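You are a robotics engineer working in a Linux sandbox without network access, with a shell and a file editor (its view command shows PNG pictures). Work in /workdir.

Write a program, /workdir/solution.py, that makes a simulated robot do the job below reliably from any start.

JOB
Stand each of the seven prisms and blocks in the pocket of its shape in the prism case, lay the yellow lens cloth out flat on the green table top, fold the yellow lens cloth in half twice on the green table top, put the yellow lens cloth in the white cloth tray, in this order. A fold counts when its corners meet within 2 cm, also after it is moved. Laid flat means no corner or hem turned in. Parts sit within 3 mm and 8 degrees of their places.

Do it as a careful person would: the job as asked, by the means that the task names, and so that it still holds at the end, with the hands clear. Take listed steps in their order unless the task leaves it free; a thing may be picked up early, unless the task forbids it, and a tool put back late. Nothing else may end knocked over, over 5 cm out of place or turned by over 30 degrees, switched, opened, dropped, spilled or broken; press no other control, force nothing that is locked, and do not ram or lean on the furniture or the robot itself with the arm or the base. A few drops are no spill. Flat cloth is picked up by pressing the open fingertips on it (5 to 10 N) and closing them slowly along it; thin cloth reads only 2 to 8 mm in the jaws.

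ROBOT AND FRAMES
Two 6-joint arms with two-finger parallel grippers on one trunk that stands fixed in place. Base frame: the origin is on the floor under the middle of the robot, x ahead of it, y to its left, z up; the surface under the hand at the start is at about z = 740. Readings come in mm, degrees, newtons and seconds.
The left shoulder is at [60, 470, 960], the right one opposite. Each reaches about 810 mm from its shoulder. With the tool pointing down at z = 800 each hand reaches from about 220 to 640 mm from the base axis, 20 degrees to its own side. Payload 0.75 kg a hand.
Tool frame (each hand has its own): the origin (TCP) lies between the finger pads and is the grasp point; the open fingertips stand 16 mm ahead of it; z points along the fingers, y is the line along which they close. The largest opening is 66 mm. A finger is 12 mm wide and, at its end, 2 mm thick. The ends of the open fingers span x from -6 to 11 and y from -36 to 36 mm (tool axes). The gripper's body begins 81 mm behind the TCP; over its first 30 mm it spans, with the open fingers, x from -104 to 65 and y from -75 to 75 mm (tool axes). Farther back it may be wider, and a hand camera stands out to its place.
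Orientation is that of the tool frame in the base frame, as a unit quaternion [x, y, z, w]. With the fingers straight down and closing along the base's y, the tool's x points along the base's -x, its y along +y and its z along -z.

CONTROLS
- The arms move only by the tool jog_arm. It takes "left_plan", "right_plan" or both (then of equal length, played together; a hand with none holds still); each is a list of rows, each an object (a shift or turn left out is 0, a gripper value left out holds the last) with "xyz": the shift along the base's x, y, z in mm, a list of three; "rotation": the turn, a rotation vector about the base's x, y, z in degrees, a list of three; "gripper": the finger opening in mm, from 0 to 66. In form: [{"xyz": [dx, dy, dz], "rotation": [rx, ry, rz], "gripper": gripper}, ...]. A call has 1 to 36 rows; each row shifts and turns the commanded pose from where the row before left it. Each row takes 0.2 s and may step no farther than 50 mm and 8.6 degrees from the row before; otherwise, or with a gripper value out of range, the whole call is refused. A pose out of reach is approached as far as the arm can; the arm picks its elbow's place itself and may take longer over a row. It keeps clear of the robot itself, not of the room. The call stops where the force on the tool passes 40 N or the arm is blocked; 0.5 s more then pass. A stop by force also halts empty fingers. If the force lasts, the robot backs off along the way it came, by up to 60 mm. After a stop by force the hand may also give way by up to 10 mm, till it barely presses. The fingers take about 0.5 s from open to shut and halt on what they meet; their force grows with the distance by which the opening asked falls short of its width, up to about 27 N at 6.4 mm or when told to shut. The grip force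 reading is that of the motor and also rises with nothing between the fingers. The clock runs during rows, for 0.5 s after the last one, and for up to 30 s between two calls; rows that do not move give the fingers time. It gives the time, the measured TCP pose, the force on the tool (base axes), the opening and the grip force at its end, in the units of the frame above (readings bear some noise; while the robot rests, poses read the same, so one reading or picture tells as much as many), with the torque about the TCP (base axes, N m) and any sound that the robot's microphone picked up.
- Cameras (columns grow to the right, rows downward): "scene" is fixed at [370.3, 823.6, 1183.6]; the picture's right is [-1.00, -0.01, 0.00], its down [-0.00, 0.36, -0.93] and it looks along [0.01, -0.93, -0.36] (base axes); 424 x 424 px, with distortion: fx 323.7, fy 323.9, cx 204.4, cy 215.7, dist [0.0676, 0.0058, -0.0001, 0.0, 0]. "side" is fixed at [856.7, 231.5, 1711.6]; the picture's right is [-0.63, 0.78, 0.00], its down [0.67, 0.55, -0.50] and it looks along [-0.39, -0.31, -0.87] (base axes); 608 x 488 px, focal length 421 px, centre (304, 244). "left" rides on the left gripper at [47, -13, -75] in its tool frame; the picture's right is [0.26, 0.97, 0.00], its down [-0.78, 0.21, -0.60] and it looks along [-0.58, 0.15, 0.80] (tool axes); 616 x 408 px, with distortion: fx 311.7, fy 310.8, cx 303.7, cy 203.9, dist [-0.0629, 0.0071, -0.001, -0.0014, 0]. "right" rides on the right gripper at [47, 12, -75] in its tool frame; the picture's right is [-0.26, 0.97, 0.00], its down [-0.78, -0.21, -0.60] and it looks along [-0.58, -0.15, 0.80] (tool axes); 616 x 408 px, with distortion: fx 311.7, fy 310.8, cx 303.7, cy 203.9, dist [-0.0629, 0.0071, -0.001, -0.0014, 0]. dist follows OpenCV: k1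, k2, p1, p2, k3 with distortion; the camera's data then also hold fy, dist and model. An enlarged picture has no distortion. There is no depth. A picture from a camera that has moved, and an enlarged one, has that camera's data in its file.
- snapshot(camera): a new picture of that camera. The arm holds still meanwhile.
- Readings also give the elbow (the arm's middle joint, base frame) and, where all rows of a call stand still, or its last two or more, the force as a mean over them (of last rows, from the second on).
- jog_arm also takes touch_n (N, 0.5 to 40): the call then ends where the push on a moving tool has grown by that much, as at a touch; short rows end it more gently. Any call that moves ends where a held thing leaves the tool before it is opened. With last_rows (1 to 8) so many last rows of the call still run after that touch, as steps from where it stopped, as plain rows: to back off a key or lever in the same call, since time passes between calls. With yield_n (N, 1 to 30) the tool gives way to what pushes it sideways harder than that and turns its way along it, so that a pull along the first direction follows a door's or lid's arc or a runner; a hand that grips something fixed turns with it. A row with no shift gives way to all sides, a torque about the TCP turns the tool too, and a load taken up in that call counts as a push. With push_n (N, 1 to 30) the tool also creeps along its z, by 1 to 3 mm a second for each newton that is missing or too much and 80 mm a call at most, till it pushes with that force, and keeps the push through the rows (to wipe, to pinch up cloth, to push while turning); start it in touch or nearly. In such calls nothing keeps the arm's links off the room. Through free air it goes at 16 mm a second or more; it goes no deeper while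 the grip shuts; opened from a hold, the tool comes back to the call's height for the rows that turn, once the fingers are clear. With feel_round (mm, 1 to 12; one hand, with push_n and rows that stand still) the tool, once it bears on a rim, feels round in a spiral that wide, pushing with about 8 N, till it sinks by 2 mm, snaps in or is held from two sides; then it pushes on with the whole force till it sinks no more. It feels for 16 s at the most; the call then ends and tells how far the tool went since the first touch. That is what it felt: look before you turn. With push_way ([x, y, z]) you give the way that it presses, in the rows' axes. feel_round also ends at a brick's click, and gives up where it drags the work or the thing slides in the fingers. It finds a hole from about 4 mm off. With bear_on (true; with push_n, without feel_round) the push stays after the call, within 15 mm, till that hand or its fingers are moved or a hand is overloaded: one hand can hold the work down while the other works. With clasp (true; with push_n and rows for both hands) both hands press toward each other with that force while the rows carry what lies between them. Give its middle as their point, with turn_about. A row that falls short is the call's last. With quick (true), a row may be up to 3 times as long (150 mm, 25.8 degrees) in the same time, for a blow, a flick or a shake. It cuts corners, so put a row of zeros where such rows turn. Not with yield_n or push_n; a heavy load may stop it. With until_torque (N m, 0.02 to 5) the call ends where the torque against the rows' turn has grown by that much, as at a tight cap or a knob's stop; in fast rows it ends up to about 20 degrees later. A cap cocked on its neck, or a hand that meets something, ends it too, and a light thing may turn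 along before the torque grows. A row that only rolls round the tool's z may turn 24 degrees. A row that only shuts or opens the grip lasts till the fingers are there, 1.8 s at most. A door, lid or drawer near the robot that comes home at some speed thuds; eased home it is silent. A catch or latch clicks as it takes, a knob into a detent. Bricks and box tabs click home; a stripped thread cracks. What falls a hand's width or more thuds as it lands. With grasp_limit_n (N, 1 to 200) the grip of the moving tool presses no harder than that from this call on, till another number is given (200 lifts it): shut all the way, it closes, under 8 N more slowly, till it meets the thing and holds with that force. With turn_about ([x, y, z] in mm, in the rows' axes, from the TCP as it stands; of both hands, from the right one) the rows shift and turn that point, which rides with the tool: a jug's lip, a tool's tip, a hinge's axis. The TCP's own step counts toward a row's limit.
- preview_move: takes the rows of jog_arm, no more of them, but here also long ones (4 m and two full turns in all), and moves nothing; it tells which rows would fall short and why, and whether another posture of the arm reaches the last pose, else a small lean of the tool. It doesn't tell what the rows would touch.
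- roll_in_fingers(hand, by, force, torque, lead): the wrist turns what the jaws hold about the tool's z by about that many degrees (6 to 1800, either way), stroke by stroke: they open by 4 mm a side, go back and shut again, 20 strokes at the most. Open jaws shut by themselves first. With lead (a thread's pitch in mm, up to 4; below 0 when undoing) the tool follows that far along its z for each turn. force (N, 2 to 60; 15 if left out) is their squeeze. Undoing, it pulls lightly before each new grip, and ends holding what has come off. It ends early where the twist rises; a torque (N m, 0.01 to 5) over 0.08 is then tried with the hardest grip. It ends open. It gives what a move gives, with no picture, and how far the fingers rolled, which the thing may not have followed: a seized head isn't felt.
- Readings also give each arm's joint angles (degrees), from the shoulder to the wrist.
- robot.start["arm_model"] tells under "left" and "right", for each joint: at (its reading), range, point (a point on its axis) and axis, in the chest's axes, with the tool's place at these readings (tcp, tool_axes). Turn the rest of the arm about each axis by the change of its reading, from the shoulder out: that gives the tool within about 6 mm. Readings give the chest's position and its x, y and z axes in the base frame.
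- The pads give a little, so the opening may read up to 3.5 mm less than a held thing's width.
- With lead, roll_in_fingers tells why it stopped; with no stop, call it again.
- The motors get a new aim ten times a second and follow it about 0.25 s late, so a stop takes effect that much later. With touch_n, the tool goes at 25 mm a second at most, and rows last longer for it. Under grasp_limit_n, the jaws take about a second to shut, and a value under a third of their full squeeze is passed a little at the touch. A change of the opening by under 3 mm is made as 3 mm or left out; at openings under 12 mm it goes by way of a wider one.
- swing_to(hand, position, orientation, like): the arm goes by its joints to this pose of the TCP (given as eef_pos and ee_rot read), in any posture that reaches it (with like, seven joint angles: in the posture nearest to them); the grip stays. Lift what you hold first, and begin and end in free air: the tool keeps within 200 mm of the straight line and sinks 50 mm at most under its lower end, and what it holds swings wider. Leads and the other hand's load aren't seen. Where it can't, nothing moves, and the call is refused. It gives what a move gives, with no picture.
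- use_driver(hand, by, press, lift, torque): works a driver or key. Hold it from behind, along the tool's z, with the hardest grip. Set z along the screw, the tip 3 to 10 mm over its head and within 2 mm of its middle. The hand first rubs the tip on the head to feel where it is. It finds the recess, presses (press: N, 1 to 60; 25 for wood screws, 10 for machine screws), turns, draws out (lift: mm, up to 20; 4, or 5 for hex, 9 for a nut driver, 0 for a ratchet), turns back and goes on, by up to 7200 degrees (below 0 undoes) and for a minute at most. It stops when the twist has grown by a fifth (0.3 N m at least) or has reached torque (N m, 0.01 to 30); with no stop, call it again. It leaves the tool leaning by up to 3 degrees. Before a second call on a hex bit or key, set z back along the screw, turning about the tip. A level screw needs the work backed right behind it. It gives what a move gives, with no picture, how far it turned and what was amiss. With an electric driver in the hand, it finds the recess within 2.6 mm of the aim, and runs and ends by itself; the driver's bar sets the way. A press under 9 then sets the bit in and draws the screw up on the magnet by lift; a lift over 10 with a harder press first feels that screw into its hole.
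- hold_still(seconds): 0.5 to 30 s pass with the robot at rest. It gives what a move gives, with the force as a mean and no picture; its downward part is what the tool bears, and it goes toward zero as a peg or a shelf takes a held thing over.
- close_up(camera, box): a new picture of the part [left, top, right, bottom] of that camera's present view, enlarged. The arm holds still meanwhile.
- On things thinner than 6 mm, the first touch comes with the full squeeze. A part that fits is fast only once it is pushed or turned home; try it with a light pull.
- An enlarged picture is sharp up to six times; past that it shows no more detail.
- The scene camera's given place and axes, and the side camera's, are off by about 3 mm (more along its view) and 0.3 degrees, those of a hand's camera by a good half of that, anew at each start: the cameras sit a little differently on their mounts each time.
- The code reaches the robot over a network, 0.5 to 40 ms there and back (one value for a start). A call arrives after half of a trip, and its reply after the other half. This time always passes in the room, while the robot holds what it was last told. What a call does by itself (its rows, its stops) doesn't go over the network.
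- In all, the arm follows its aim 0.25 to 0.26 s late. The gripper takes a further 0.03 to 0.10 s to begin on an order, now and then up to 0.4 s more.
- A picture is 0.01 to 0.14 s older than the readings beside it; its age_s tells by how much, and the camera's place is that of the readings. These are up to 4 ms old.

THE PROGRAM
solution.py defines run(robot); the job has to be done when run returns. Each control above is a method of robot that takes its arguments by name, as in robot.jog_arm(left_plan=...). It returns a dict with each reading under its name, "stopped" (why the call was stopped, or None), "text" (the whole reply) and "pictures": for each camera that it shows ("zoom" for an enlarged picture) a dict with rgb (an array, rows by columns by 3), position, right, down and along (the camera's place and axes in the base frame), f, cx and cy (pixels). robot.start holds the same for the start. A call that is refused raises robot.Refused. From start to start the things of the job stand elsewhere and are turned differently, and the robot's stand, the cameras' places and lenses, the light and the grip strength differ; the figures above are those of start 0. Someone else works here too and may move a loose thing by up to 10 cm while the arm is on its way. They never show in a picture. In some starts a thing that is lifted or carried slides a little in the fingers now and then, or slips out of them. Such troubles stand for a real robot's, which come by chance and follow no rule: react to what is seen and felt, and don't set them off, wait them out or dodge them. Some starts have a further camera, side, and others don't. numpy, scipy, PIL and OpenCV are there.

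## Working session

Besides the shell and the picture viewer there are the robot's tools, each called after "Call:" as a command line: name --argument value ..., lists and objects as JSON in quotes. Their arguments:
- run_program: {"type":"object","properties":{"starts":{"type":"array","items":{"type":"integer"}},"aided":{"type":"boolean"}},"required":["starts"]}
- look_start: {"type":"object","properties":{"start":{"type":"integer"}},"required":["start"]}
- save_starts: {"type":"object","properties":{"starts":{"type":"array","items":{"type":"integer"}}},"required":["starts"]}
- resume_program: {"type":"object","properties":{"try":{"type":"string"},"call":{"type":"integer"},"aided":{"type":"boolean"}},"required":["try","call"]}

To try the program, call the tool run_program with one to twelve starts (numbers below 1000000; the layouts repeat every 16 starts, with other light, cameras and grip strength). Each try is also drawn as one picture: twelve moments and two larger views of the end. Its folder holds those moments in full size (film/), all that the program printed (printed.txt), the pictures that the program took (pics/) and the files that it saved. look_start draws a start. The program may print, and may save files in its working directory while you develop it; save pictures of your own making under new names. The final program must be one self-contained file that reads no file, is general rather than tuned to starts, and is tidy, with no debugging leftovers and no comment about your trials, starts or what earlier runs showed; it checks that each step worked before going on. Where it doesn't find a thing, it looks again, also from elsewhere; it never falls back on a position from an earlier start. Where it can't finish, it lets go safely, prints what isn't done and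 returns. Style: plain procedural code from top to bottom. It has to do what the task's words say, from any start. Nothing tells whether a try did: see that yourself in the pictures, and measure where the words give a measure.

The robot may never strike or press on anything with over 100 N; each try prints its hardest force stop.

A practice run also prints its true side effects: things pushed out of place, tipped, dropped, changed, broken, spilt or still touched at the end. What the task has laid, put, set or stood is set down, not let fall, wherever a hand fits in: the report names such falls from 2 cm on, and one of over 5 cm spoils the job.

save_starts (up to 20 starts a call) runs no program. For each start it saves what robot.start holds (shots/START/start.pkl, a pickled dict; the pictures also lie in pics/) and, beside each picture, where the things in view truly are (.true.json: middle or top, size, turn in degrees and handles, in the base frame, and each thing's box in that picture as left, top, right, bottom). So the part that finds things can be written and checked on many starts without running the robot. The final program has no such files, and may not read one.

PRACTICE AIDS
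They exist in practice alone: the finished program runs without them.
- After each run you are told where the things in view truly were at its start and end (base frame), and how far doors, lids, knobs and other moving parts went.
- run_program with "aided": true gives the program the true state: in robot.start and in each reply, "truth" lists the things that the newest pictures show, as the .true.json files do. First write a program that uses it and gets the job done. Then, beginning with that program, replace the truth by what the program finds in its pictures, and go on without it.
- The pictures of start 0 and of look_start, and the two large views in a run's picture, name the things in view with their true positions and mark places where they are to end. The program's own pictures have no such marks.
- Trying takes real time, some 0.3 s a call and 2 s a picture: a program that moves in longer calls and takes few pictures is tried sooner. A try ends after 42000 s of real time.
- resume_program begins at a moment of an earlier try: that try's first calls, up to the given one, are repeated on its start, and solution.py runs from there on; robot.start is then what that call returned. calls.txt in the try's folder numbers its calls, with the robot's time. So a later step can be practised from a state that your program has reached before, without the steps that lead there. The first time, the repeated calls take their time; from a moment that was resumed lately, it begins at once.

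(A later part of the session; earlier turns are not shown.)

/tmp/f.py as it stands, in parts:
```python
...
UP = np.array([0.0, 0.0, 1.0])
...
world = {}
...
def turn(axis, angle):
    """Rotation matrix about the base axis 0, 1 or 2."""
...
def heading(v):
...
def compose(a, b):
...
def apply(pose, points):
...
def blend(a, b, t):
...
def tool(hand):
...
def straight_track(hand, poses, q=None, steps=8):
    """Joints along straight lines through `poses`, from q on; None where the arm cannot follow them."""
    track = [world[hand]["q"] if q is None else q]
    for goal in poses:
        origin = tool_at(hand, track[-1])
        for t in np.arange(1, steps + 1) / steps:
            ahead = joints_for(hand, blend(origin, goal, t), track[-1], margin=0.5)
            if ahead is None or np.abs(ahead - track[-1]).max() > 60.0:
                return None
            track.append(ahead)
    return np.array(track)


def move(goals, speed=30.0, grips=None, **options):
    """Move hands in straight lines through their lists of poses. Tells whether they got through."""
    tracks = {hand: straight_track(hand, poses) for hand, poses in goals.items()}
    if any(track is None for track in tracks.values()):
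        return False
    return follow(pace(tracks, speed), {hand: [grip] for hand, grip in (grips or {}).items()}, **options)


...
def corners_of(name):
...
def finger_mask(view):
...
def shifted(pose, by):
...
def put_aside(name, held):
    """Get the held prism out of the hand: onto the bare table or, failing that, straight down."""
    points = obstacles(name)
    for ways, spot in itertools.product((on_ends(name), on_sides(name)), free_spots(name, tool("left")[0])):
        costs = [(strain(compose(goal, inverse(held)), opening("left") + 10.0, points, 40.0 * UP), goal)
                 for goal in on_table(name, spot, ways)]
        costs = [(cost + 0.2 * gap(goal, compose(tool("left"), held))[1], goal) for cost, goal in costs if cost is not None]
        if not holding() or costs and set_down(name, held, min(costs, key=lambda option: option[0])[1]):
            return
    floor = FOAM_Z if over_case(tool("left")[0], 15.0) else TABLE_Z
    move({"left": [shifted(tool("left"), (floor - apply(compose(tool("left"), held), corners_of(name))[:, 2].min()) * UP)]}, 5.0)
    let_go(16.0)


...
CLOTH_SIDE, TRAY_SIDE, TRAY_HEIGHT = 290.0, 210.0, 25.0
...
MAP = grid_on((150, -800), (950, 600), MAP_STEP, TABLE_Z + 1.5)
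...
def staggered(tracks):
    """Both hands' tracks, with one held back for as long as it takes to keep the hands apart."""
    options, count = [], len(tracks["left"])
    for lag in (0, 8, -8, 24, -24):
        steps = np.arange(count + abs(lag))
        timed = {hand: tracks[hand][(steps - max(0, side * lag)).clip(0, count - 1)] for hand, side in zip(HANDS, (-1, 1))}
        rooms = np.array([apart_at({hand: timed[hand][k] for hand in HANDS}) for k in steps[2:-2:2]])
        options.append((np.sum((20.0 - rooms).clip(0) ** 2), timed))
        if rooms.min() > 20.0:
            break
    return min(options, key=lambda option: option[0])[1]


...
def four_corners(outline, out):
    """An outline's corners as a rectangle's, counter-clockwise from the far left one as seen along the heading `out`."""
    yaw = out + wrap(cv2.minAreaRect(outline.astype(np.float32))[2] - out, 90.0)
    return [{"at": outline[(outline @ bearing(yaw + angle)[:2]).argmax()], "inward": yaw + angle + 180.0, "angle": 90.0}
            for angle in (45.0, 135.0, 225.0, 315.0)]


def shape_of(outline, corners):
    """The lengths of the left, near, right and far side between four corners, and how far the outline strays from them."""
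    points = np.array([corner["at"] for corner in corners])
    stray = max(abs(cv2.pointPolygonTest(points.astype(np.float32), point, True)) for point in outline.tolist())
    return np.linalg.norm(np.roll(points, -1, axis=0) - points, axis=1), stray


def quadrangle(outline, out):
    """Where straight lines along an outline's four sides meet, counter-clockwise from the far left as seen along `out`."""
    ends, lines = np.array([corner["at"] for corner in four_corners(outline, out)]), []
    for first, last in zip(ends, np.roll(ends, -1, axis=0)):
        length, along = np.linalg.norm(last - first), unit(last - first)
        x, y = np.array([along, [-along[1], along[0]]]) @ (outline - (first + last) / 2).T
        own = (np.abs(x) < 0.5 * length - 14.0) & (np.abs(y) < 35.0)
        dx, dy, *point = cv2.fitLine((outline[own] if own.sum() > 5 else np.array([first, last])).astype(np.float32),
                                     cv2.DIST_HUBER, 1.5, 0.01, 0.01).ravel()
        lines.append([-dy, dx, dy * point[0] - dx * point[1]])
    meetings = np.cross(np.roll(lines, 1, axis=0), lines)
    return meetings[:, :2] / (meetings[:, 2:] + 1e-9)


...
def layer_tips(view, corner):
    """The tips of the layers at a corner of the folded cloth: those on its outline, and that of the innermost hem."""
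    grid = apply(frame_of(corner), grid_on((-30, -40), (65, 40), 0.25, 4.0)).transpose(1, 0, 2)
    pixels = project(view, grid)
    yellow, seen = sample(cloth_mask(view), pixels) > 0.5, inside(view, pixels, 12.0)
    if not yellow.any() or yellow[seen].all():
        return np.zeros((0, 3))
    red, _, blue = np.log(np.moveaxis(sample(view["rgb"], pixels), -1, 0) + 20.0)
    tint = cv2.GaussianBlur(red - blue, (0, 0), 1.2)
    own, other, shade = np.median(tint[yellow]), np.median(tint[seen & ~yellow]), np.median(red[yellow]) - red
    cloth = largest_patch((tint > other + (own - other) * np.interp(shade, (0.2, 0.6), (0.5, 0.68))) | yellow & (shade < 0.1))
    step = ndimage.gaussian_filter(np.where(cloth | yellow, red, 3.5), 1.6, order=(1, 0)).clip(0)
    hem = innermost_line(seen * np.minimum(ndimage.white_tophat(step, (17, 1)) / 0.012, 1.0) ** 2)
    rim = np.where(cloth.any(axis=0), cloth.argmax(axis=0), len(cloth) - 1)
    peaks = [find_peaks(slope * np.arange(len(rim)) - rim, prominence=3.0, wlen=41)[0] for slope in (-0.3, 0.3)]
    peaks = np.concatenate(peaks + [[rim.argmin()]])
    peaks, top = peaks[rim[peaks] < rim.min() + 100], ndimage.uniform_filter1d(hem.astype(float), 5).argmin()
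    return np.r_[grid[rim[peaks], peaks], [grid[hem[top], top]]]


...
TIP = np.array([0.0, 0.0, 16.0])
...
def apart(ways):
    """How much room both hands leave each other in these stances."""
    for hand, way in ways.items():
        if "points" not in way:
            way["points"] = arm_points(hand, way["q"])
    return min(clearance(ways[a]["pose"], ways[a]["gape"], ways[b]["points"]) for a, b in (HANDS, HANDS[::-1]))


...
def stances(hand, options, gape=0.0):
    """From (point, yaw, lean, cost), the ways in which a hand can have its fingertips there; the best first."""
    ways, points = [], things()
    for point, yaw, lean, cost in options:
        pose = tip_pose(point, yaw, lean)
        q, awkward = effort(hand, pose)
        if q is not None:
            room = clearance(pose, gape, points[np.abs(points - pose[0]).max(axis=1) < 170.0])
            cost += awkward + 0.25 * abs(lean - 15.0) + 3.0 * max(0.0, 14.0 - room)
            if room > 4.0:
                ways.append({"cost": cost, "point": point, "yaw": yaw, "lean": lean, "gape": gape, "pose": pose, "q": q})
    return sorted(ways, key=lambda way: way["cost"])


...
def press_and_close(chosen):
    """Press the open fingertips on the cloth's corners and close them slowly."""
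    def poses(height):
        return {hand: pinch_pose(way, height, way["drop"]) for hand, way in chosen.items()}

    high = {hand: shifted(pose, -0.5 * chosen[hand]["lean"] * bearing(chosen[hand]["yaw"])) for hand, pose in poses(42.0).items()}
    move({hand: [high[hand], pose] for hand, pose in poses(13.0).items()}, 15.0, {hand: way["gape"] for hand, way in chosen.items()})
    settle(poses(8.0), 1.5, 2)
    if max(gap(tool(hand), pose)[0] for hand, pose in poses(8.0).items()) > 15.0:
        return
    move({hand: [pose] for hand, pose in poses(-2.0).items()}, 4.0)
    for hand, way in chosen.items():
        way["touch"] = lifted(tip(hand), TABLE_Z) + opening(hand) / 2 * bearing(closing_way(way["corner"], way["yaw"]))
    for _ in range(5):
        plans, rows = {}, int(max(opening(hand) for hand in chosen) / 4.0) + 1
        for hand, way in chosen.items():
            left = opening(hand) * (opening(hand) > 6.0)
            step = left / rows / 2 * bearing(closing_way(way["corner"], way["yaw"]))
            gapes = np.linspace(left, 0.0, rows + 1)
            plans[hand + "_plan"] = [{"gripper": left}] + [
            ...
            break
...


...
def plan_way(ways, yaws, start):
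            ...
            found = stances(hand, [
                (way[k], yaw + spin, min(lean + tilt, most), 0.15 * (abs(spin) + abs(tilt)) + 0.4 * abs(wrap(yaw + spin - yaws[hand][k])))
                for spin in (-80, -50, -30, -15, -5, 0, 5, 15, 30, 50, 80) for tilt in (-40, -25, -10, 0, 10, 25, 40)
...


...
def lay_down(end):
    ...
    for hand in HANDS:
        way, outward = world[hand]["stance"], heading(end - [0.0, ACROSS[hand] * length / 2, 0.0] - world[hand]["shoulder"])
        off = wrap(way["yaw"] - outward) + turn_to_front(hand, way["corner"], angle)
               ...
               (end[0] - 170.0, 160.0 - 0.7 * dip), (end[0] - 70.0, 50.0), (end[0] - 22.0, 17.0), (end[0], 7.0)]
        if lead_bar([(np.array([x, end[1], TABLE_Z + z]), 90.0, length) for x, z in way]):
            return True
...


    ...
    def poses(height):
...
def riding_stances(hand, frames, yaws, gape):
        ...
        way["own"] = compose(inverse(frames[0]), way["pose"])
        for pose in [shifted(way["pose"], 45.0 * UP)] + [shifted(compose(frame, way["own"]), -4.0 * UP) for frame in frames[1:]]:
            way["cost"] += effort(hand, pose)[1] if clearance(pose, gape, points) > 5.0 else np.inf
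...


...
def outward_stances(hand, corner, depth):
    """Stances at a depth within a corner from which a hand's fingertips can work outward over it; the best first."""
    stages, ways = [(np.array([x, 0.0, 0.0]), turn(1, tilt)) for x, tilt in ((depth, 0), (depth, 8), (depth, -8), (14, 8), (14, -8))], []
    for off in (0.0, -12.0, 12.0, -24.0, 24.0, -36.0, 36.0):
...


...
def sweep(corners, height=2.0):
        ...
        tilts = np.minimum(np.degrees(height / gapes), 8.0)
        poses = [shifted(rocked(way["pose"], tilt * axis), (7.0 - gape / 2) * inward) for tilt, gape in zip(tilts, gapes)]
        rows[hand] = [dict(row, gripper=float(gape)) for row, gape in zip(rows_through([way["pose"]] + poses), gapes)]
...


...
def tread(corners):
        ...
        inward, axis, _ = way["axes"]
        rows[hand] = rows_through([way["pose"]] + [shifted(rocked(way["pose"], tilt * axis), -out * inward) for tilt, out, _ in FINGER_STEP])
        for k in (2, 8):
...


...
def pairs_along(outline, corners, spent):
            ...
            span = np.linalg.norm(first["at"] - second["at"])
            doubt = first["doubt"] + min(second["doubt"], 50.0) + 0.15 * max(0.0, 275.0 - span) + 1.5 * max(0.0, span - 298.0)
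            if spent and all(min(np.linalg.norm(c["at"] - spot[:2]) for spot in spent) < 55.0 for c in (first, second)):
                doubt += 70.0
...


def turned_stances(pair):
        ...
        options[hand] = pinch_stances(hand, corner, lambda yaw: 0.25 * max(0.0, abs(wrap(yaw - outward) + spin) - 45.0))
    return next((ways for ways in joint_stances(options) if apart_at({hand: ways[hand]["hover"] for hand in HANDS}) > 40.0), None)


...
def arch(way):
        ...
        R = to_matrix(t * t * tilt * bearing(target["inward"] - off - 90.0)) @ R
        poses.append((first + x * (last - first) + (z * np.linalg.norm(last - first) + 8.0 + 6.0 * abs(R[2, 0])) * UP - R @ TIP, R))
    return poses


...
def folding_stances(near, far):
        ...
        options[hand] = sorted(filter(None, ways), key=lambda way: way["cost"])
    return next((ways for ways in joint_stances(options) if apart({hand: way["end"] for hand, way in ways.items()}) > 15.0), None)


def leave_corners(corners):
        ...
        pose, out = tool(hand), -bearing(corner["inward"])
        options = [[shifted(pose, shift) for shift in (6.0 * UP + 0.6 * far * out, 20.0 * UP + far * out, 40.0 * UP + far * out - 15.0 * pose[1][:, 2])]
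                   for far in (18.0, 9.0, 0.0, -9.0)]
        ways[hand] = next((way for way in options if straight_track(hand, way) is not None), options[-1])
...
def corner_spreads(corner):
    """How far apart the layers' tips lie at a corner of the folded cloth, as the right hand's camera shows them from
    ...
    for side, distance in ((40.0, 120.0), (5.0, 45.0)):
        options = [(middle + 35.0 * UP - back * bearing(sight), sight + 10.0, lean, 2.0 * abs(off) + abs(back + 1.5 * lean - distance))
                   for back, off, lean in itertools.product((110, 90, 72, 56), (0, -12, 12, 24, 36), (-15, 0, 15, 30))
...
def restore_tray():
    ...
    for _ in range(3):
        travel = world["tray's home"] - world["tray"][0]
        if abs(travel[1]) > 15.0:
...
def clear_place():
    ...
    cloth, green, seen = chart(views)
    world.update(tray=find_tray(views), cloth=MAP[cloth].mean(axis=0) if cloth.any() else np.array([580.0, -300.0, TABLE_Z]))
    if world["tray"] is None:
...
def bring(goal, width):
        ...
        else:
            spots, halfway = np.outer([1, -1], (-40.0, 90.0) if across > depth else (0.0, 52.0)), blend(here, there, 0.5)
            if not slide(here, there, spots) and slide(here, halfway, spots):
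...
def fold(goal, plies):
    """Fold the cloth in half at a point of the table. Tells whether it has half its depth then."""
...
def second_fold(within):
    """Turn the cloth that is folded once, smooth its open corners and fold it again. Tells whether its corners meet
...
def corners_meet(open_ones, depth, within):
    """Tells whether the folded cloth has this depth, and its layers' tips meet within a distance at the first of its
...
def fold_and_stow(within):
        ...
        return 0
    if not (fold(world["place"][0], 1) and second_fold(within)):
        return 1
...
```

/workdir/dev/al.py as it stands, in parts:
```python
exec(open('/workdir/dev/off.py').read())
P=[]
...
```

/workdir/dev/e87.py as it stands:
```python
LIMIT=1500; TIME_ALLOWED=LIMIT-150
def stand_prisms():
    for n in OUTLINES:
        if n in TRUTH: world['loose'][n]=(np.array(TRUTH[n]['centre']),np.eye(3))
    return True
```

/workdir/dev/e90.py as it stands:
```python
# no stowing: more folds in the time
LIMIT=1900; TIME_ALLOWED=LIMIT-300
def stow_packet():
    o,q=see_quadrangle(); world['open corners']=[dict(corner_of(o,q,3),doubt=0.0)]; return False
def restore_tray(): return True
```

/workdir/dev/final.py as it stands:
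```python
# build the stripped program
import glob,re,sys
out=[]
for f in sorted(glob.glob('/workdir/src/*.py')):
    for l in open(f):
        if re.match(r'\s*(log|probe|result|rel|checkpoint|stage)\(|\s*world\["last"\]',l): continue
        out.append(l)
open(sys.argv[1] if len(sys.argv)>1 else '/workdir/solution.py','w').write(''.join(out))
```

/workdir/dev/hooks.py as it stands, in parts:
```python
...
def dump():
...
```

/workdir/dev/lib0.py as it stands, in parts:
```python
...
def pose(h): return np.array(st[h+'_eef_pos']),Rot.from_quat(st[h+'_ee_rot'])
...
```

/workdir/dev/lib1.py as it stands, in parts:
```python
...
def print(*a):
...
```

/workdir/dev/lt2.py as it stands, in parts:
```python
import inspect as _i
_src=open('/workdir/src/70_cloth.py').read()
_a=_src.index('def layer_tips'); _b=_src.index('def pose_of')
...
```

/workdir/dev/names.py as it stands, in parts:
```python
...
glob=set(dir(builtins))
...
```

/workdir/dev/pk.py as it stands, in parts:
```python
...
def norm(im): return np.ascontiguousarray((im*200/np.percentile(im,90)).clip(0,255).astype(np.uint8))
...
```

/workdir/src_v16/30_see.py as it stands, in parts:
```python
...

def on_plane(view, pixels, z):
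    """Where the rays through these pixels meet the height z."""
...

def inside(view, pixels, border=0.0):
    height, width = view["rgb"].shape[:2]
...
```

```bash
cd /workdir && python3 dev/final.py /tmp/before.py && cat > /tmp/wrap.py <<'E'
import re
def wrap(line,tok):
    i=line.rindex(tok[1:]) if tok[0]=='$' else line.index(tok)
    st=[]
    for k,c in enumerate(line[:i]):
        if c in '([{': st.append(k)
        elif c in ')]}' and st: st.pop()
    assert st,line
    return line[:i].rstrip()+'\n'+' '*(st[-1]+1)+line[i:]
W={'60_handle':{388:'for cost, goal'},
'70_cloth':{65:'for hand, side',173:'"blunt"',218:'| yellow'},
'80_fold':{68:'"pose": pose',159:'for hand, pose',160:'{hand: way["gape"]',177:'for hand in chosen',220:'0.15 * (abs',314:'for x, z',363:'for point in'},
'82_stroke':{33:'max(way',45:'for frame in',57:'for t in',66:'for hand, way',129:'for tilt, gape',150:'for tilt, out'},
'85_spread':{57:'if apart_at'},
'87_folds':{73:'if apart(',153:'2.0 * abs(off)',178:'[-112'},
'88_job':{38:'cloth=MAP',46:'"tray\'s home"'}}
for f,d in W.items():
    p='/workdir/src/%s.py'%f; L=open(p).read().split('\n')
    for n,t in d.items(): L[n-1]=wrap(L[n-1],t)
    open(p,'w').write('\n'.join(L))
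E
python3 /tmp/wrap.py && python3 dev/final.py /tmp/f.py && python3 -c "
import ast; print(ast.dump(ast.parse(open('/tmp/f.py').read()))==ast.dump(ast.parse(open('/tmp/before.py').read())))"; grep -n -B3 -A3 -E '^.{121,}$' /tmp/f.py | grep -v '^[0-9]*-$' | cut -d- -f2- | head -150
```

```text
True
    rgb = cv2.GaussianBlur(view["rgb"], (0, 0), max(0.9 / zoom, 0.6))
    rgb = cv2.warpAffine(rgb, warp, (size, size), flags=cv2.INTER_CUBIC, borderMode=cv2.BORDER_REPLICATE)
    patch = dict(view, rgb=rgb, focal=view["focal"] * zoom, centre=warp @ np.r_[view["centre"], 1.0], scale=scale)
880:    patch["clear"] = cv2.warpAffine(np.ones(view["rgb"].shape[:2], np.float32), warp, (size, size)) * ~finger_mask(patch)
    colour = rgb @ np.float32([[0.33, -1.0, -0.7], [0.34, 2.0, 0.0], [0.33, -1.0, 0.7]])
    gx, gy = cv2.Scharr(colour, -1, 1, 0), cv2.Scharr(colour, -1, 0, 1)
    floor = 3.0 * np.median((gx * gx + gy * gy).sum(axis=2)) ** 0.5 + 8.0
-
def survey(closely):
1174:    """Look over the left arm's part of the table until all loose prisms are found; closely at each if one is missing."""
    views = [view for view in [look_at_case()] if view]
    rounds = [[(340, 130, -90), (350, 330, -90), (350, 480, 90), (420, 250, 90), (400, 330, 0)],
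              [(330, 30, -45), (480, 80, -90), (520, 300, 0), (500, 520, 90), (340, 620, 90), (330, 300, 45)],
-
        if not holding() or costs and set_down(name, held, min(costs, key=lambda option: option[0])[1]):
            return
    floor = FOAM_Z if over_case(tool("left")[0], 15.0) else TABLE_Z
 apply(compose(tool("left"), held), corners_of(name))[:, 2].min()) * UP)]}, 5.0)
    let_go(16.0)
-
def four_corners(outline, out):
clockwise from the far left one as seen along the heading `out`."""
    yaw = out + wrap(cv2.minAreaRect(outline.astype(np.float32))[2] - out, 90.0)
    return [{"at": outline[(outline @ bearing(yaw + angle)[:2]).argmax()], "inward": yaw + angle + 180.0, "angle": 90.0}
            for angle in (45.0, 135.0, 225.0, 315.0)]
def shape_of(outline, corners):
1648:    """The lengths of the left, near, right and far side between four corners, and how far the outline strays from them."""
    points = np.array([corner["at"] for corner in corners])
    stray = max(abs(cv2.pointPolygonTest(points.astype(np.float32), point, True)) for point in outline.tolist())
    return np.linalg.norm(np.roll(points, -1, axis=0) - points, axis=1), stray
def quadrangle(outline, out):
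clockwise from the far left as seen along `out`."""
    ends, lines = np.array([corner["at"] for corner in four_corners(outline, out)]), []
    for first, last in zip(ends, np.roll(ends, -1, axis=0)):
        length, along = np.linalg.norm(last - first), unit(last - first)
-
    point. Tells whether it went well."""
    middle, angle, length = bar()
    for hand in HANDS:
 [0.0, ACROSS[hand] * length / 2, 0.0] - world[hand]["shoulder"])
        off = wrap(way["yaw"] - outward) + turn_to_front(hand, way["corner"], angle)
        world[hand]["to bar"] = outward + np.clip(off, -60.0, 60.0) - 90.0
    top = end + [-215.0, 0.0, 340.0]
-
    if not lead_bar(rise):
        return False
    length = stretch(top, 90.0, length - 6.0, 340.0)
2081:    for near, dip in ((187.0, 90.0), (200.0, 90.0), (215.0, 0.0), (245.0, 0.0), (290.0, 0.0))[2 if world["edge"] < 210.0 else 0:]:
        way = [(near + 35.0, 335.0), (near, 305.0), (near + 2.0, 300.0 - dip), (near + 85.0, 250.0 - dip),
               (end[0] - 170.0, 160.0 - 0.7 * dip), (end[0] - 70.0, 50.0), (end[0] - 22.0, 17.0), (end[0], 7.0)]
        if lead_bar([(np.array([x, end[1], TABLE_Z + z]), 90.0, length) for x, z in way]):
-
        lane = place[0] + [x, y, 0.0] + np.outer(np.linspace(-190.0, 190.0, 17), out)
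        cost = (130.0 - blocked.query(lane[:, :2])[0].min()).clip(0) + 4.0 * (265.0 - lane[:, 0].min()).clip(0)
        reach = np.linalg.norm([(lane[0] - shoulder)[:2], (draping(lane[0], out)[0] - shoulder)[:2]], axis=1)
 [680.0, 720.0]).clip(0).sum() + 0.3 * abs(lane[8, 1]) + 0.3 * abs(abs(out[1]) * 100.0 - 70.0)
        lanes.append((cost, lane[0], out))
    lanes.sort(key=lambda lane: lane[0])
    for (_, end, out), room in itertools.product(lanes[:12:4] + lanes[20:200:30], (1.34, 1.15, 0.95)):
-
def scrape(first):
2248:    """Let the cloth's near hem hang over the table's edge and draw it back, which unrolls what is tucked under there."""
    place = world["place"]
    over = np.array([world["edge"] + CLOTH_SIDE / 2 - 58.0, place[0][1], TABLE_Z]), place[1]
    return draw(first, over) and draw(shifted(over, [8.0, 0.0, 0.0]), shifted(place, [15.0, 0.0, 0.0]))
-
def outward_stances(hand, corner, depth):
    """Stances at a depth within a corner from which a hand's fingertips can work outward over it; the best first."""
8), (14, 8), (14, -8))], []
    for off in (0.0, -12.0, 12.0, -24.0, 24.0, -36.0, 36.0):
        frame = frame_of(dict(corner, inward=corner["inward"] + off))
        ways += [dict(way, axes=frame[1].T, cost=way["cost"] + abs(off)) for way in riding_stances(
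-
def sweep(corners, height=2.0):
2274:    """Unroll pinched corners: one fingertip of a hand bears on the cloth, and the other sweeps outward just above it."""
    chosen = corners and smoothing_stances(corners, 61.0)
    if not chosen:
        return
-
        within = np.linalg.norm(outline - first["at"], axis=1) < 0.85 * CLOTH_SIDE
        for second in corners + [spot_on(outline, k, 50.0) for k in np.flatnonzero(within != np.roll(within, 1))]:
            span = np.linalg.norm(first["at"] - second["at"])
 span) + 1.5 * max(0.0, span - 298.0)
            if spent and all(min(np.linalg.norm(c["at"] - spot[:2]) for spot in spent) < 55.0 for c in (first, second)):
                doubt += 70.0
            if span > 150.0 and first["doubt"] < min(second["doubt"], 35.0):
-
    for t, (x, z) in zip(np.linspace(0.0, 1.0, len(ARCH)), ARCH):
        R = turn(2, t * spin) @ way["pose"][1] @ turn(1, t * (way["lean"] - lean))
        R = to_matrix(t * t * tilt * bearing(target["inward"] - off - 90.0)) @ R
 first) + (z * np.linalg.norm(last - first) + 8.0 + 6.0 * abs(R[2, 0])) * UP - R @ TIP, R))
    return poses
-
def folding_stances(near, far):
2580:    """Stances of both hands on the near corners from which they can set them on the far ones; None if there are none."""
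    options = {}
    for hand in HANDS:
        ways = (landing(hand, dict(way, target=far[hand]))
-
    ways = {}
    for hand, corner in corners.items():
        pose, out = tool(hand), -bearing(corner["inward"])
 15.0 * pose[1][:, 2])]
                   for far in (18.0, 9.0, 0.0, -9.0)]
        ways[hand] = next((way for way in options if straight_track(hand, way) is not None), options[-1])
    move(ways, 6.0)
-
def towing_turns(points, out):
2672:    """By how much a packet has turned at each point of the way along which its corner, pointing along `out`, is towed."""
    tail, headings = points[0] - 90.0 * bearing(out), []
    for point in points:
        headings.append(heading(point - tail))
-
def bring(goal, width):
2764:    """Slide the cloth to a point, square to the robot and with its long sides pointing ahead. Gives its quadrangle there,
    or None if it has not got its full depth and this width then."""
    for attempt in range(5):
        outline, quad = see_quadrangle()
-
        if width == CLOTH_SIDE:
            draw(here, there)
        else:
1], (-40.0, 90.0) if across > depth else (0.0, 52.0)), blend(here, there, 0.5)
            if not slide(here, there, spots) and slide(here, halfway, spots):
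                slide(halfway, there, spots)
    return quad if measures(quad, outline, CLOTH_SIDE, width) else None
-
        return False
    smooth(corner_of(quad, quad, 2), [skim])
    smooth(corner_of(quad, quad, 3))
2807:    return corners_meet((3, 2), CLOTH_SIDE, within + 1.0) and fold(goal, 2) and corners_meet((3,), CLOTH_SIDE / 2, within + 1.0)
def corners_meet(open_ones, depth, within):
    """Tells whether the folded cloth has this depth, and its layers' tips meet within a distance at the first of its
2812:    open corners. Of four layers, the uppermost must not hide all others; what the tray's rim may hide is allowed for."""
    (outline, quad), world["open corners"] = see_quadrangle(), []
    if outline is None or not measures(quad, outline, depth, CLOTH_SIDE / 2):
        return False
    corners = [dict(corner_of(outline, quad, k), doubt=k) for k in open_ones]
2817:    shown = [spread for spread in corner_spreads(corners[0]) if spread > 1.8] or [0.0 if depth == CLOTH_SIDE else np.inf]
    from_rim = abs(map_at(depth_in(tray_region()), quad)[open_ones[0]])
    if np.mean(shown) + np.clip(17.0 - from_rim, 0.0, 7.0) <= within:
        return True
```

```bash
cd /workdir && cat > /tmp/w2.py <<'E'
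import glob
S={f:open(f).read() for f in glob.glob('/workdir/src/*.py')}
def rep(a,b):
    hit=[f for f in S if a in S[f]]; assert len(hit)==1 and S[hit[0]].count(a)==1,(a,hit)
    S[hit[0]]=S[hit[0]].replace(a,b)
rep('''    patch["clear"] = cv2.warpAffine(np.ones(view["rgb"].shape[:2], np.float32), warp, (size, size)) * ~finger_mask(patch)''',
'''    covered = cv2.warpAffine(np.ones(view["rgb"].shape[:2], np.float32), warp, (size, size))
    patch["clear"] = covered * ~finger_mask(patch)''')
rep("Look over the left arm's part of the table until all loose prisms are found; closely at each if one is missing.","Look over the left arm's part of the table till all loose prisms are found; closely if one is missing.")
rep('''    move({"left": [shifted(tool("left"), (floor - apply(compose(tool("left"), held), corners_of(name))[:, 2].min()) * UP)]}, 5.0)''',
'''    lowest = apply(compose(tool("left"), held), corners_of(name))[:, 2].min()
    move({"left": [shifted(tool("left"), (floor - lowest) * UP)]}, 5.0)''')
rep("An outline's corners as a rectangle's, counter-clockwise from the far left one as seen along the heading `out`.","An outline's four corners, counter-clockwise from the far left one as seen along the heading `out`.")
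rep("The lengths of the left, near, right and far side between four corners, and how far the outline strays from them.","The lengths of the left, near, right and far side between corners, and how far the outline strays from them.")
rep("Where straight lines along an outline's four sides meet, counter-clockwise from the far left as seen along `out`.","Where lines along an outline's four sides meet, counter-clockwise from the far left as seen along `out`.")
rep('''        way, outward = world[hand]["stance"], heading(end''','''        way = world[hand]["stance"]
        outward = heading(end''')
rep('''    for near, dip in ((187.0, 90.0), (200.0, 90.0), (215.0, 0.0), (245.0, 0.0), (290.0, 0.0))[2 if world["edge"] < 210.0 else 0:]:''',
'''    over_edge = [(187.0, 90.0), (200.0, 90.0)] if world["edge"] >= 210.0 else []
    for near, dip in over_edge + [(215.0, 0.0), (245.0, 0.0), (290.0, 0.0)]:''')
rep('''.clip(0).sum() + 0.3 * abs(lane[8, 1]) + 0.3 * abs(abs(out[1]) * 100.0 - 70.0)''','''.clip(0).sum()
        cost += 0.3 * abs(lane[8, 1]) + 0.3 * abs(abs(out[1]) * 100.0 - 70.0)''')
rep("Let the cloth's near hem hang over the table's edge and draw it back, which unrolls what is tucked under there.","Let the cloth's near hem hang over the table's edge and draw it back, which unrolls what is tucked under.")
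rep('''    stages, ways = [(np.array([x, 0.0, 0.0]), turn(1, tilt)) for x, tilt in ((depth, 0), (depth, 8), (depth, -8), (14, 8), (14, -8))], []''',
'''    stages = [(np.array([x, 0.0, 0.0]), turn(1, tilt))
              for x, tilt in ((depth, 0), (depth, 8), (depth, -8), (14, 8), (14, -8))]
    ways = []''')
rep("Unroll pinched corners: one fingertip of a hand bears on the cloth, and the other sweeps outward just above it.","Unroll pinched corners: one fingertip bears on the cloth, and the other sweeps outward just above it.")
rep('''min(second["doubt"], 50.0) + 0.15 * max(0.0, 275.0 - span)''','''min(second["doubt"], 50.0)
            doubt += 0.15 * max(0.0, 275.0 - span)''')
rep('''        poses.append((first + x * (last - first) + (z * np.linalg.norm(last - first) + 8.0 + 6.0 * abs(R[2, 0])) * UP - R @ TIP, R))''',
'''        height = z * np.linalg.norm(last - first) + 8.0 + 6.0 * abs(R[2, 0])
        poses.append((first + x * (last - first) + height * UP - R @ TIP, R))''')
rep("Stances of both hands on the near corners from which they can set them on the far ones; None if there are none.","Stances of both hands on the near corners from which they can set them on the far ones, or None.")
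rep('''        options = [[shifted(pose, shift) for shift in (6.0 * UP + 0.6 * far * out, 20.0 * UP + far * out, 40.0 * UP + far * out - 15.0 * pose[1][:, 2])]
                   for far in''','''        options = [[shifted(pose, 6.0 * UP + 0.6 * far * out), shifted(pose, 20.0 * UP + far * out),
                    shifted(pose, 40.0 * UP + far * out - 15.0 * pose[1][:, 2])] for far in''')
rep("By how much a packet has turned at each point of the way along which its corner, pointing along `out`, is towed.","How far a packet has turned at each point of the way along which its corner, pointing along `out`, is towed.")
rep('''pointing ahead. Gives its quadrangle there,
    or None if''','''pointing ahead. Gives its quadrangle
    there, or None if''')
rep('''            spots, halfway = np.outer([1, -1], (-40.0, 90.0) if across > depth else (0.0, 52.0)), blend(here, there, 0.5)''',
'''            spots = np.outer([1, -1], (-40.0, 90.0) if across > depth else (0.0, 52.0))
            halfway = blend(here, there, 0.5)''')
rep('''    return corners_meet((3, 2), CLOTH_SIDE, within + 1.0) and fold(goal, 2) and corners_meet((3,), CLOTH_SIDE / 2, within + 1.0)''',
'''    return corners_meet((3, 2), CLOTH_SIDE, within) and fold(goal, 2) and corners_meet((3,), CLOTH_SIDE / 2, within)''')
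rep("second_fold(within)):","second_fold(within + 1.0)):")
rep("the uppermost must not hide all others; what the tray's rim may hide is allowed for.","the uppermost must not hide all others; what a rim may hide is allowed for.")
rep('''    shown = [spread for spread in corner_spreads(corners[0]) if spread > 1.8] or [0.0 if depth == CLOTH_SIDE else np.inf]
''','''    unseen = 0.0 if depth == CLOTH_SIDE else np.inf
    shown = [spread for spread in corner_spreads(corners[0]) if spread > 1.8] or [unseen]
''')
a=S['/workdir/src/30_see.py']; i=a.index('def on_plane'); j=a.index('def inside'); open('/workdir/dev/off.py','a').write('\n'+a[i:j]); S['/workdir/src/30_see.py']=a[:i]+a[j:]
for f in S: open(f,'w').write(S[f])
E
python3 /tmp/w2.py; grep -c on_plane dev/cj.py dev/e86.py dev/mk.sh; cat dev/mk.sh; python3 dev/final.py /tmp/f.py; python3 dev/names.py /tmp/f.py u; awk 'length>120' /tmp/f.py; grep -n "def stage" -A8 dev/cj.py dev/e86.py; sed -n '/seeing the cloth and the tray/,/sliding and smoothing/p' /tmp/f.py | sed -n '275,700p'
```

```text
dev/cj.py:0
dev/e86.py:0
dev/mk.sh:0
#!/bin/bash
cd /workdir; cat src/*.py dev/hooks.py dev/trace.py "$@" > solution.py; python3 -m py_compile solution.py
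dev/dup.sh
unused: []
dev/cj.py:91:def stage(tag,ch):
dev/cj.py-92-    if TRUTH: log('STAGE',tag,list(ch.values())[0]['corner']['plies'],''.join(h[0] for h in ch),json.dumps([TC().tolist(),{h:[tip(h).round(1).tolist(),w['target']['at'].round(1).tolist()] for h,w in ch.items()}]))
dev/cj.py-93-import json
    cost += 3.0 * (30.0 - nearest).clip(0) + 0.3 * (70.0 - nearest).clip(0) - 0.5 * middles[:, 0, 0]
    reach = reach_to("left", middles + [147.0, 147.0, 0.0])[:, 0]
    cost += 0.1 * reach + 0.4 * (reach - 670.0).clip(0) + 10.0 * (reach - 700.0).clip(0)
    return middles[cost.argmin(), 0], np.eye(3)


# ---------------------------------------------------------------- handling the cloth

TIP = np.array([0.0, 0.0, 16.0])
ACROSS = {"left": -1.0, "right": 1.0}
# A pinch has one fingertip on the cloth and ploughs a corner or hem up to it with the other. Its tries for one
# ply and for two: the opening, how far inside the cloth its middle lies, and how much lower the outer fingertip is.
CLOTH_PINCHES = {1: [(32.0, 9.0, 1.0), (36.0, 14.0, 1.0), (32.0, 23.0, 0.0)],
                 2: [(40.0, 13.0, 1.8), (42.0, 14.0, 2.4), (46.0, 17.0, 1.2)]}
TOP_PINCH = 2


def tip(hand):
    return apply(tool(hand), TIP)


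def tip_pose(point, yaw, lean):
    """The pose that puts the lower part of the fingertips on a point."""
    R = pointing(yaw, lean)
    return point + UP * 6.0 * abs(R[2, 0]) + np.clip(lean / 6.0, -4.0, 4.0) * bearing(yaw) - R @ TIP, R


def effort(hand, pose):
    """Joints for a pose and how awkward they are; (None, inf) out of reach."""
    q = posture_for(hand, pose)
    if q is None:
        return None, np.inf
    beyond = np.array([q[1] - 60.0, 48.0 - q[2], abs(q[3]), 40.0 - q[4], abs(q[5]) - 100.0]).clip(0)
    return q, beyond @ [2.0, 1.5, 0.1, 1.0, 0.3]


def arm_points(hand, q):
    """Points on a hand's body and its forearm."""
    pose, (_, elbow, wrist) = tool_at(hand, q), chain(hand, q)
    forearm = [box_corners(point, [25.0] * 3) for point in np.linspace(wrist, elbow, 6)]
    return np.concatenate([apply(pose, BODY_CORNERS), apply(pose, BODY[:, 0]), [apply(pose, TIP)], *forearm])


def apart(ways):
    """How much room both hands leave each other in these stances."""
    for hand, way in ways.items():
        if "points" not in way:
            way["points"] = arm_points(hand, way["q"])
    return min(clearance(ways[a]["pose"], ways[a]["gape"], ways[b]["points"]) for a, b in (HANDS, HANDS[::-1]))


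def apart_at(joints):
    return apart({hand: {"q": q, "pose": tool_at(hand, q), "gape": 66.0} for hand, q in joints.items()})


def things():
    """Points on the tray's rim, on the case and on the prisms."""
    rim = along_outline(SQUARE * TRAY_SIDE, 6.0, 0.0)[0]
    return np.concatenate([apply(world["tray"], rim + z * UP) for z in (8.0, TRAY_HEIGHT - 3.0)] + [obstacles(None)])


def stances(hand, options, gape=0.0):
    """From (point, yaw, lean, cost), the ways in which a hand can have its fingertips there; the best first."""
    ways, points = [], things()
    for point, yaw, lean, cost in options:
        pose = tip_pose(point, yaw, lean)
        q, awkward = effort(hand, pose)
        if q is not None:
            room = clearance(pose, gape, points[np.abs(points - pose[0]).max(axis=1) < 170.0])
            cost += awkward + 0.25 * abs(lean - 15.0) + 3.0 * max(0.0, 14.0 - room)
            if room > 4.0:
                ways.append({"cost": cost, "point": point, "yaw": yaw, "lean": lean, "gape": gape,
                             "pose": pose, "q": q})
    return sorted(ways, key=lambda way: way["cost"])


def joint_stances(options):
    """Choices from each hand's stances that keep the hands apart; the best first."""
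    choices = itertools.product(*(ways[:36] for ways in options.values()))
    for choice in sorted(choices, key=lambda ways: sum(way["cost"] for way in ways)):
        if len(choice) == 1 or apart(dict(zip(options, choice))) > 30.0:
            yield dict(zip(options, choice))


def closing_way(corner, yaw):
    """The heading from the outer finger to the inner one."""
    return corner["inward"] + wrap(yaw + 90.0 - corner["inward"], 180.0)


def pinch_point(corner, depth):
    return lifted(corner["at"], TABLE_Z) + depth * bearing(corner["inward"])


def hover_joints(hand, way):
    """Joints that hold a hand over its stance, so that its camera has the spot in plain view; None out of reach."""
    for back, rise in ((35.0, 70.0), (15.0, 55.0), (0.0, 40.0)):
        point = way["point"] + rise * UP - (back + 0.85 * rise * np.tan(np.radians(way["lean"]))) * bearing(way["yaw"])
        q = joints_for(hand, tip_pose(point, way["yaw"], way["lean"]), way["q"], 0.5)
        if q is not None:
            return q
    return None


def pinch_stances(hand, corner, penalty=lambda yaw: 0.0):
    """Stances for pinching a corner or a spot of a hem; `penalty` weighs the hand's heading."""
    (gape, depth, drop), found = CLOTH_PINCHES[corner.get("plies", 1)][0], []
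    options = [(pinch_point(corner, depth), yaw, lean, 0.1 * abs(off) + penalty(yaw))
               for off, side, lean in itertools.product(range(-45, 46, 15), (-90, 90), (-30, -15, 0, 15, 30, 40, 47))
               for yaw in [wrap(corner["inward"] + off + side)]]
    for way in stances(hand, options, gape)[:45]:
        way.update(corner=corner, hover=hover_joints(hand, way))
        way["cost"] += effort(hand, pinch_pose(way, -6.0, drop))[1] - effort(hand, way["pose"])[1]
        found += [way] * bool(way["hover"] is not None and way["cost"] < np.inf)
    return sorted(found, key=lambda way: way["cost"])


def has_cloth(hand):
    return 0.8 < opening(hand) < 14.0


def sharpened(corner, view):
    """A corner as a close view shows it, but no farther off, as a raised one seems to be; None if it is not there."""
    cloth, green, seen = chart([view], region_of(rectangle(frame_of(corner), 110.0, 110.0)))
    outline, inward = outline_of(cloth) if cloth.any() else np.zeros((0, 2)), bearing(corner["inward"])[:2]
    outline = outline[(np.linalg.norm(outline - corner["at"], axis=1) < 28.0) & (map_at(depth_in(seen), outline) > 3.0)]
    if len(outline) < 8:
        return corner if "plies" in corner and not map_at(green, [corner["at"] + 25.0 * inward])[0] else None
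    away = np.linalg.norm(outline - corner["at"], axis=1)
    found = outline[(outline @ inward + 0.2 * away if corner["angle"] < 140.0 else away).argmin()]
    sight = unit(corner["at"] - view["pose"][0][:2])
    return dict(corner, at=found - max(0.0, (found - corner["at"]) @ sight - 3.0) * sight)


def inspect(chosen):
    """Take the hands over their stances, and give the corners as seen from there; None if one is not found."""
    swing_all({hand: way["hover"] for hand, way in chosen.items()}, TABLE_Z + 65.0)
    corners = {hand: sharpened(way["corner"], look(hand)) for hand, way in chosen.items()}
    return None if None in corners.values() else corners


def roll_for(way, drop, gape):
    """The turn that makes the outer fingertip lower than the inner one by `drop`."""
    return np.degrees(drop / np.maximum(gape, 14.0))[..., None] * bearing(closing_way(way["corner"], way["yaw"]) - 90.0)


def pinch_pose(way, height, drop):
    """A stance's pose at a height, rolled so that the outer fingertip is the lower one."""
    position, R = tip_pose(way["point"] + height * UP, way["yaw"], way["lean"])
    rolled = to_matrix(roll_for(way, drop, way["gape"])) @ R
    return position + (R - rolled) @ TIP + way["gape"] / 2 * abs(rolled[2, 1]) * UP, rolled


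def rub(rows, force, **options):
    """Play each hand's rows while it presses down."""
    plans = {hand + "_plan": [{}, {}] + own + [{}] for hand, own in rows.items()}
    take_readings(world["robot"].jog_arm(push_n=force, push_way=[0, 0, -1], **plans, **options))


def press_and_close(chosen):
    """Press the open fingertips on the cloth's corners and close them slowly."""
    def poses(height):
        return {hand: pinch_pose(way, height, way["drop"]) for hand, way in chosen.items()}

    high = {hand: shifted(pose, -0.5 * chosen[hand]["lean"] * bearing(chosen[hand]["yaw"]))
            for hand, pose in poses(42.0).items()}
    move({hand: [high[hand], pose] for hand, pose in poses(13.0).items()}, 15.0,
         {hand: way["gape"] for hand, way in chosen.items()})
    settle(poses(8.0), 1.5, 2)
    if max(gap(tool(hand), pose)[0] for hand, pose in poses(8.0).items()) > 15.0:
        return
    move({hand: [pose] for hand, pose in poses(-2.0).items()}, 4.0)
    for hand, way in chosen.items():
        way["touch"] = lifted(tip(hand), TABLE_Z) + opening(hand) / 2 * bearing(closing_way(way["corner"], way["yaw"]))
    for _ in range(5):
        plans, rows = {}, int(max(opening(hand) for hand in chosen) / 4.0) + 1
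        for hand, way in chosen.items():
            left = opening(hand) * (opening(hand) > 6.0)
            step = left / rows / 2 * bearing(closing_way(way["corner"], way["yaw"]))
            gapes = np.linspace(left, 0.0, rows + 1)
            plans[hand + "_plan"] = [{"gripper": left}] + [
                {"gripper": float(gape), "xyz": step.tolist(), "rotation": roll.tolist()}
                for gape, roll in zip(gapes[1:], np.diff(roll_for(way, way["drop"], gapes), axis=0))] + [{}, {}]
        reply = take_readings(world["robot"].jog_arm(push_n=7.0, push_way=[0, 0, -1], **plans))
        if not reply["stopped"] and all(opening(hand) < 6.0 or reply[hand + "_gripper_force"] > 12.0
                                        for hand in chosen):
            break
    if any(opening(hand) > 3.5 and world["readings"][hand + "_gripper_force"] < 12.0 for hand in chosen):
        set_grips({hand: 0.0 for hand in chosen}, 3)


def release(hands, gape=24.0):
    """Open the fingers a little and lift them off the cloth."""
    set_grips({hand: gape for hand in hands}, 3)
    move({hand: [shifted(tool(hand), 25.0 * UP - 25.0 * tool(hand)[1][:, 2])] for hand in hands}, 10.0)


def pinch(chosen, first=0):
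    """Pinch up the cloth at these stances, in another way where a hand misses. Tells whether all hands have got it."""
    empty = dict(chosen)
    for attempt in range(3):
        corners = inspect(empty)
        if corners is None:
            break
        for hand, way in empty.items():
            gape, depth, drop = CLOTH_PINCHES[way["corner"].get("plies", 1)][(first + attempt) % 3]
            way.update(corner=corners[hand], point=pinch_point(corners[hand], depth), gape=gape, depth=depth, drop=drop)
            world[hand]["stance"] = way
        press_and_close(empty)
        empty = {hand: way for hand, way in empty.items() if not has_cloth(hand) or opening(hand) < 1.25}
        if not empty:
            return True
        release(empty)
    if len(empty) < len(chosen):
        release([hand for hand in chosen if hand not in empty])
    return False


def plan_way(ways, yaws, start):
    """Poses that lead the fingertips through points, near the headings wished for, with the hands leaning as their
    reach needs. Gives them and the last stances, or None."""
    poses, last = {hand: [] for hand in ways}, start
    for k in range(len(next(iter(ways.values())))):
        choices = {}
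        for hand, way in ways.items():
            yaw, lean, most = last[hand]["yaw"], last[hand]["lean"], min(47.0 + 0.4 * (way[k][2] - TABLE_Z), 85.0)
            found = stances(hand, [
                (way[k], yaw + spin, min(lean + tilt, most),
                 0.15 * (abs(spin) + abs(tilt)) + 0.4 * abs(wrap(yaw + spin - yaws[hand][k])))
                for spin in (-80, -50, -30, -15, -5, 0, 5, 15, 30, 50, 80) for tilt in (-40, -25, -10, 0, 10, 25, 40)
                if -36.0 < lean + tilt <= most + 10.0])
            choices[hand] = [stance for stance in found if abs(stance["q"][5] - last[hand]["q"][5]) < 170.0]
        last = next(joint_stances(choices), None)
        if last is None:
            return None
        for hand, way in last.items():
            poses[hand].append(way["pose"])
    return poses, last


def convey(ways, speed=14.0):
    """Lead hands that hold the cloth through poses, going on where a wrinkle gives in the jaws. Tells whether they
    got through with it."""
    for _ in range(3):
        through = move(ways, speed)
        if through or not all(map(has_cloth, ways)):
            break
        reached = min(np.argmin([gap(tool(hand), pose)[0] for pose in way]) for hand, way in ways.items())
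        ways = {hand: way[reached:] for hand, way in ways.items()}
    return through and all(map(has_cloth, ways))


def lead(ways, yaws, speed=25.0):
    """Lead the fingertips through points. Tells whether they got through, still holding the cloth."""
    plan = plan_way(ways, yaws, {hand: world[hand]["stance"] for hand in ways})
    if plan is None or not all(has_cloth(hand) for hand in ways):
        return False
    for hand in ways:
        world[hand]["stance"] = plan[1][hand]
    return convey(plan[0], speed)


def bar():
    """Middle, heading from right to left, and length of the line between the fingertips of both hands."""
    line = tip("left") - tip("right")
    return (tip("left") + tip("right")) / 2, heading(line), np.linalg.norm(line)


def lead_bar(steps, speed=25.0):
    """Lead the line between the fingertips through steps like those of bar(); the hands turn with it."""
    ways = {hand: [middle + side * length * bearing(angle) for middle, angle, length in steps]
            for hand, side in zip(HANDS, (0.5, -0.5))}
    return lead(ways, {hand: [angle + world[hand]["to bar"] for _, angle, _ in steps] for hand in HANDS}, speed)


def stretch(middle, angle, length, most):
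    """Draw the hands apart till the cloth holds them back. Gives the length at which it is just taut."""
    while length < most and lead_bar([(middle, angle, length + 9.0)], 10.0):
        length += 9.0
        taut = bar()[2]
        if taut < length - 6.0:
            lead_bar([(middle, angle, 2 * taut - length - 6.0)], 10.0)
            return taut - 6.0
    return length


def turn_to_front(hand, corner, angle):
    """By how much a hand turns that holds a corner, on a bar with this heading, till that corner is a far one. A cloth
    that lies beyond the bar gets turned over on the way."""
    slant = ACROSS[hand] * wrap(corner["inward"] - angle + 90.0)
    return wrap(90.0 - angle) - ACROSS[hand] * min(2.0 * slant, 90.0) * (0.0 < slant < 90.0)


def lay_down(end):
    """Lift the cloth by both hands, draw it taut, let it hang before the table's edge and trail it over that edge to a
    point. Tells whether it went well."""
    middle, angle, length = bar()
    for hand in HANDS:
        way = world[hand]["stance"]
        outward = heading(end - [0.0, ACROSS[hand] * length / 2, 0.0] - world[hand]["shoulder"])
        off = wrap(way["yaw"] - outward) + turn_to_front(hand, way["corner"], angle)
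        world[hand]["to bar"] = outward + np.clip(off, -60.0, 60.0) - 90.0
    top = end + [-215.0, 0.0, 340.0]
    rise = [(lifted(middle + t * (top - middle), TABLE_Z + z * (top[2] - TABLE_Z)), angle + t * wrap(90.0 - angle),
             length - 6.0) for t, z in ((0.0, 0.15), (0.05, 0.4), (0.2, 0.7), (0.45, 0.9), (0.7, 1.0), (1.0, 1.0))]
    if not lead_bar(rise):
        return False
    length = stretch(top, 90.0, length - 6.0, 340.0)
    over_edge = [(187.0, 90.0), (200.0, 90.0)] if world["edge"] >= 210.0 else []
    for near, dip in over_edge + [(215.0, 0.0), (245.0, 0.0), (290.0, 0.0)]:
        way = [(near + 35.0, 335.0), (near, 305.0), (near + 2.0, 300.0 - dip), (near + 85.0, 250.0 - dip),
               (end[0] - 170.0, 160.0 - 0.7 * dip), (end[0] - 70.0, 50.0), (end[0] - 22.0, 17.0), (end[0], 7.0)]
        if lead_bar([(np.array([x, end[1], TABLE_Z + z]), 90.0, length) for x, z in way]):
            return True
    return False


def draping(end, out, room=np.inf):
    """The fingertips' way down that trails a hanging cloth onto the table, to lie from `end` along `out`.

    It begins no farther from `end` than `room` times the hanging length.
    """
    steps = [(1.34, 1.2), (1.22, 1.03), (0.97, 0.88), (0.6, 0.55), (0.25, 0.2), (0.08, 0.04), (0.0, 0.0)]
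    return [np.maximum(end + 360.0 * min(x, room) * out + (360.0 * z + 7.0) * UP, [205.0, -np.inf, 0.0])
            for x, z in steps]


def trail(hand, way, yaw):
    """Lift the cloth by one hand till it hangs free, and trail it down this way. Tells whether it went well."""
    first = tip(hand)
    rise = [lifted(first + t * (way[0] - first), max(first[2], TABLE_Z + z * (way[0][2] - TABLE_Z)))
            for t, z in ((0.0, 0.13), (0.0, 0.4), (0.1, 0.65), (0.3, 0.9), (0.7, 1.0))]
    return lead({hand: rise + way}, {hand: [yaw] * len(rise + way)})


def trail_across(hand, place):
    """Trail the cloth along a free strip of the table that both hands reach. Gives its direction, or None."""
    blocked, lanes, shoulder = cKDTree(things()[things()[:, 0] > 200.0, :2]), [], world[hand]["shoulder"]
    for angle, x, y in itertools.product(range(0, 360, 15), (-30, 0, 30, 60), range(-90, 91, 30)):
        out = bearing(angle)
        lane = place[0] + [x, y, 0.0] + np.outer(np.linspace(-190.0, 190.0, 17), out)
        cost = (130.0 - blocked.query(lane[:, :2])[0].min()).clip(0) + 4.0 * (265.0 - lane[:, 0].min()).clip(0)
        reach = np.linalg.norm([(lane[0] - shoulder)[:2], (draping(lane[0], out)[0] - shoulder)[:2]], axis=1)
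        cost += 1.5 * (reach - [680.0, 720.0]).clip(0).sum()
        cost += 0.3 * abs(lane[8, 1]) + 0.3 * abs(abs(out[1]) * 100.0 - 70.0)
        lanes.append((cost, lane[0], out))
    lanes.sort(key=lambda lane: lane[0])
    for (_, end, out), room in itertools.product(lanes[:12:4] + lanes[20:200:30], (1.34, 1.15, 0.95)):
        if has_cloth(hand) and trail(hand, draping(end, out, room), heading(end - shoulder)):
            return out
    return None


def put_down(place):
    """Set down whatever the hands still hold, and let go of it."""
    holding = [hand for hand in HANDS if has_cloth(hand)]
    if holding and tip(holding[-1])[2] > TABLE_Z + 30.0:
        hand = max(holding, key=opening)
        other, holding = HANDS[hand == "left"], [hand]
        release([other], 66.0)
        swing(other, rest(other))
        if trail_across(hand, place) is None and has_cloth(hand):
            outward = heading(place[0] - world[hand]["shoulder"])
            low = stances(hand, [(place[0] + 20.0 * UP - back * bearing(outward), outward, lean, back)
                                 for lean in (0, 15, 30, 45) for back in (0.0, 60.0, 120.0)])
            if low:
                swing(hand, low[0]["q"], TABLE_Z + 200.0, 25.0)
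    if holding:
        release(holding)


def push_tray(travel):
    """Slide the tray to the right or to the left, with the open right fingers at the middle of its side."""
    middle, way = world["tray"][0], world["tray"][1][:, 1] * np.sign(travel[1])
    first, last = (lifted(point - TRAY_SIDE / 2 * way, TABLE_Z + 8.0)
                   for point in (middle - 28.0 * way, middle + travel - 3.0 * way))
    points = (first + 60.0 * UP, first, first + 17.0 * way, last, last - 15.0 * way + 60.0 * UP)
    for lean, side in itertools.product((0, 15, -15, 30), (0, 180)):
        poses = [tip_pose(point, heading(way) + side, lean) for point in points]
        joints = [posture_for("right", pose) for pose in poses]
        if all(q is not None for q in joints) and np.ptp(joints, axis=0).max() < 75.0:
            return swing("right", joints[0], grip=60.0) and all(move({"right": [pose]}, 12.0) for pose in poses[1:])
    return False


# ---------------------------------------------------------------- sliding and smoothing the cloth
```

```bash
cd /workdir && grep -n "on_plane" dev/hooks.py dev/trace.py dev/e8*.py | head -3; sed -i 's/LIMIT=1900/LIMIT=1750/' dev/e90.py; dev/mk.sh dev/cj.py dev/e86.py dev/e87.py dev/e90.py; python3 dev/names.py solution.py
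```

```text
(no output)
```

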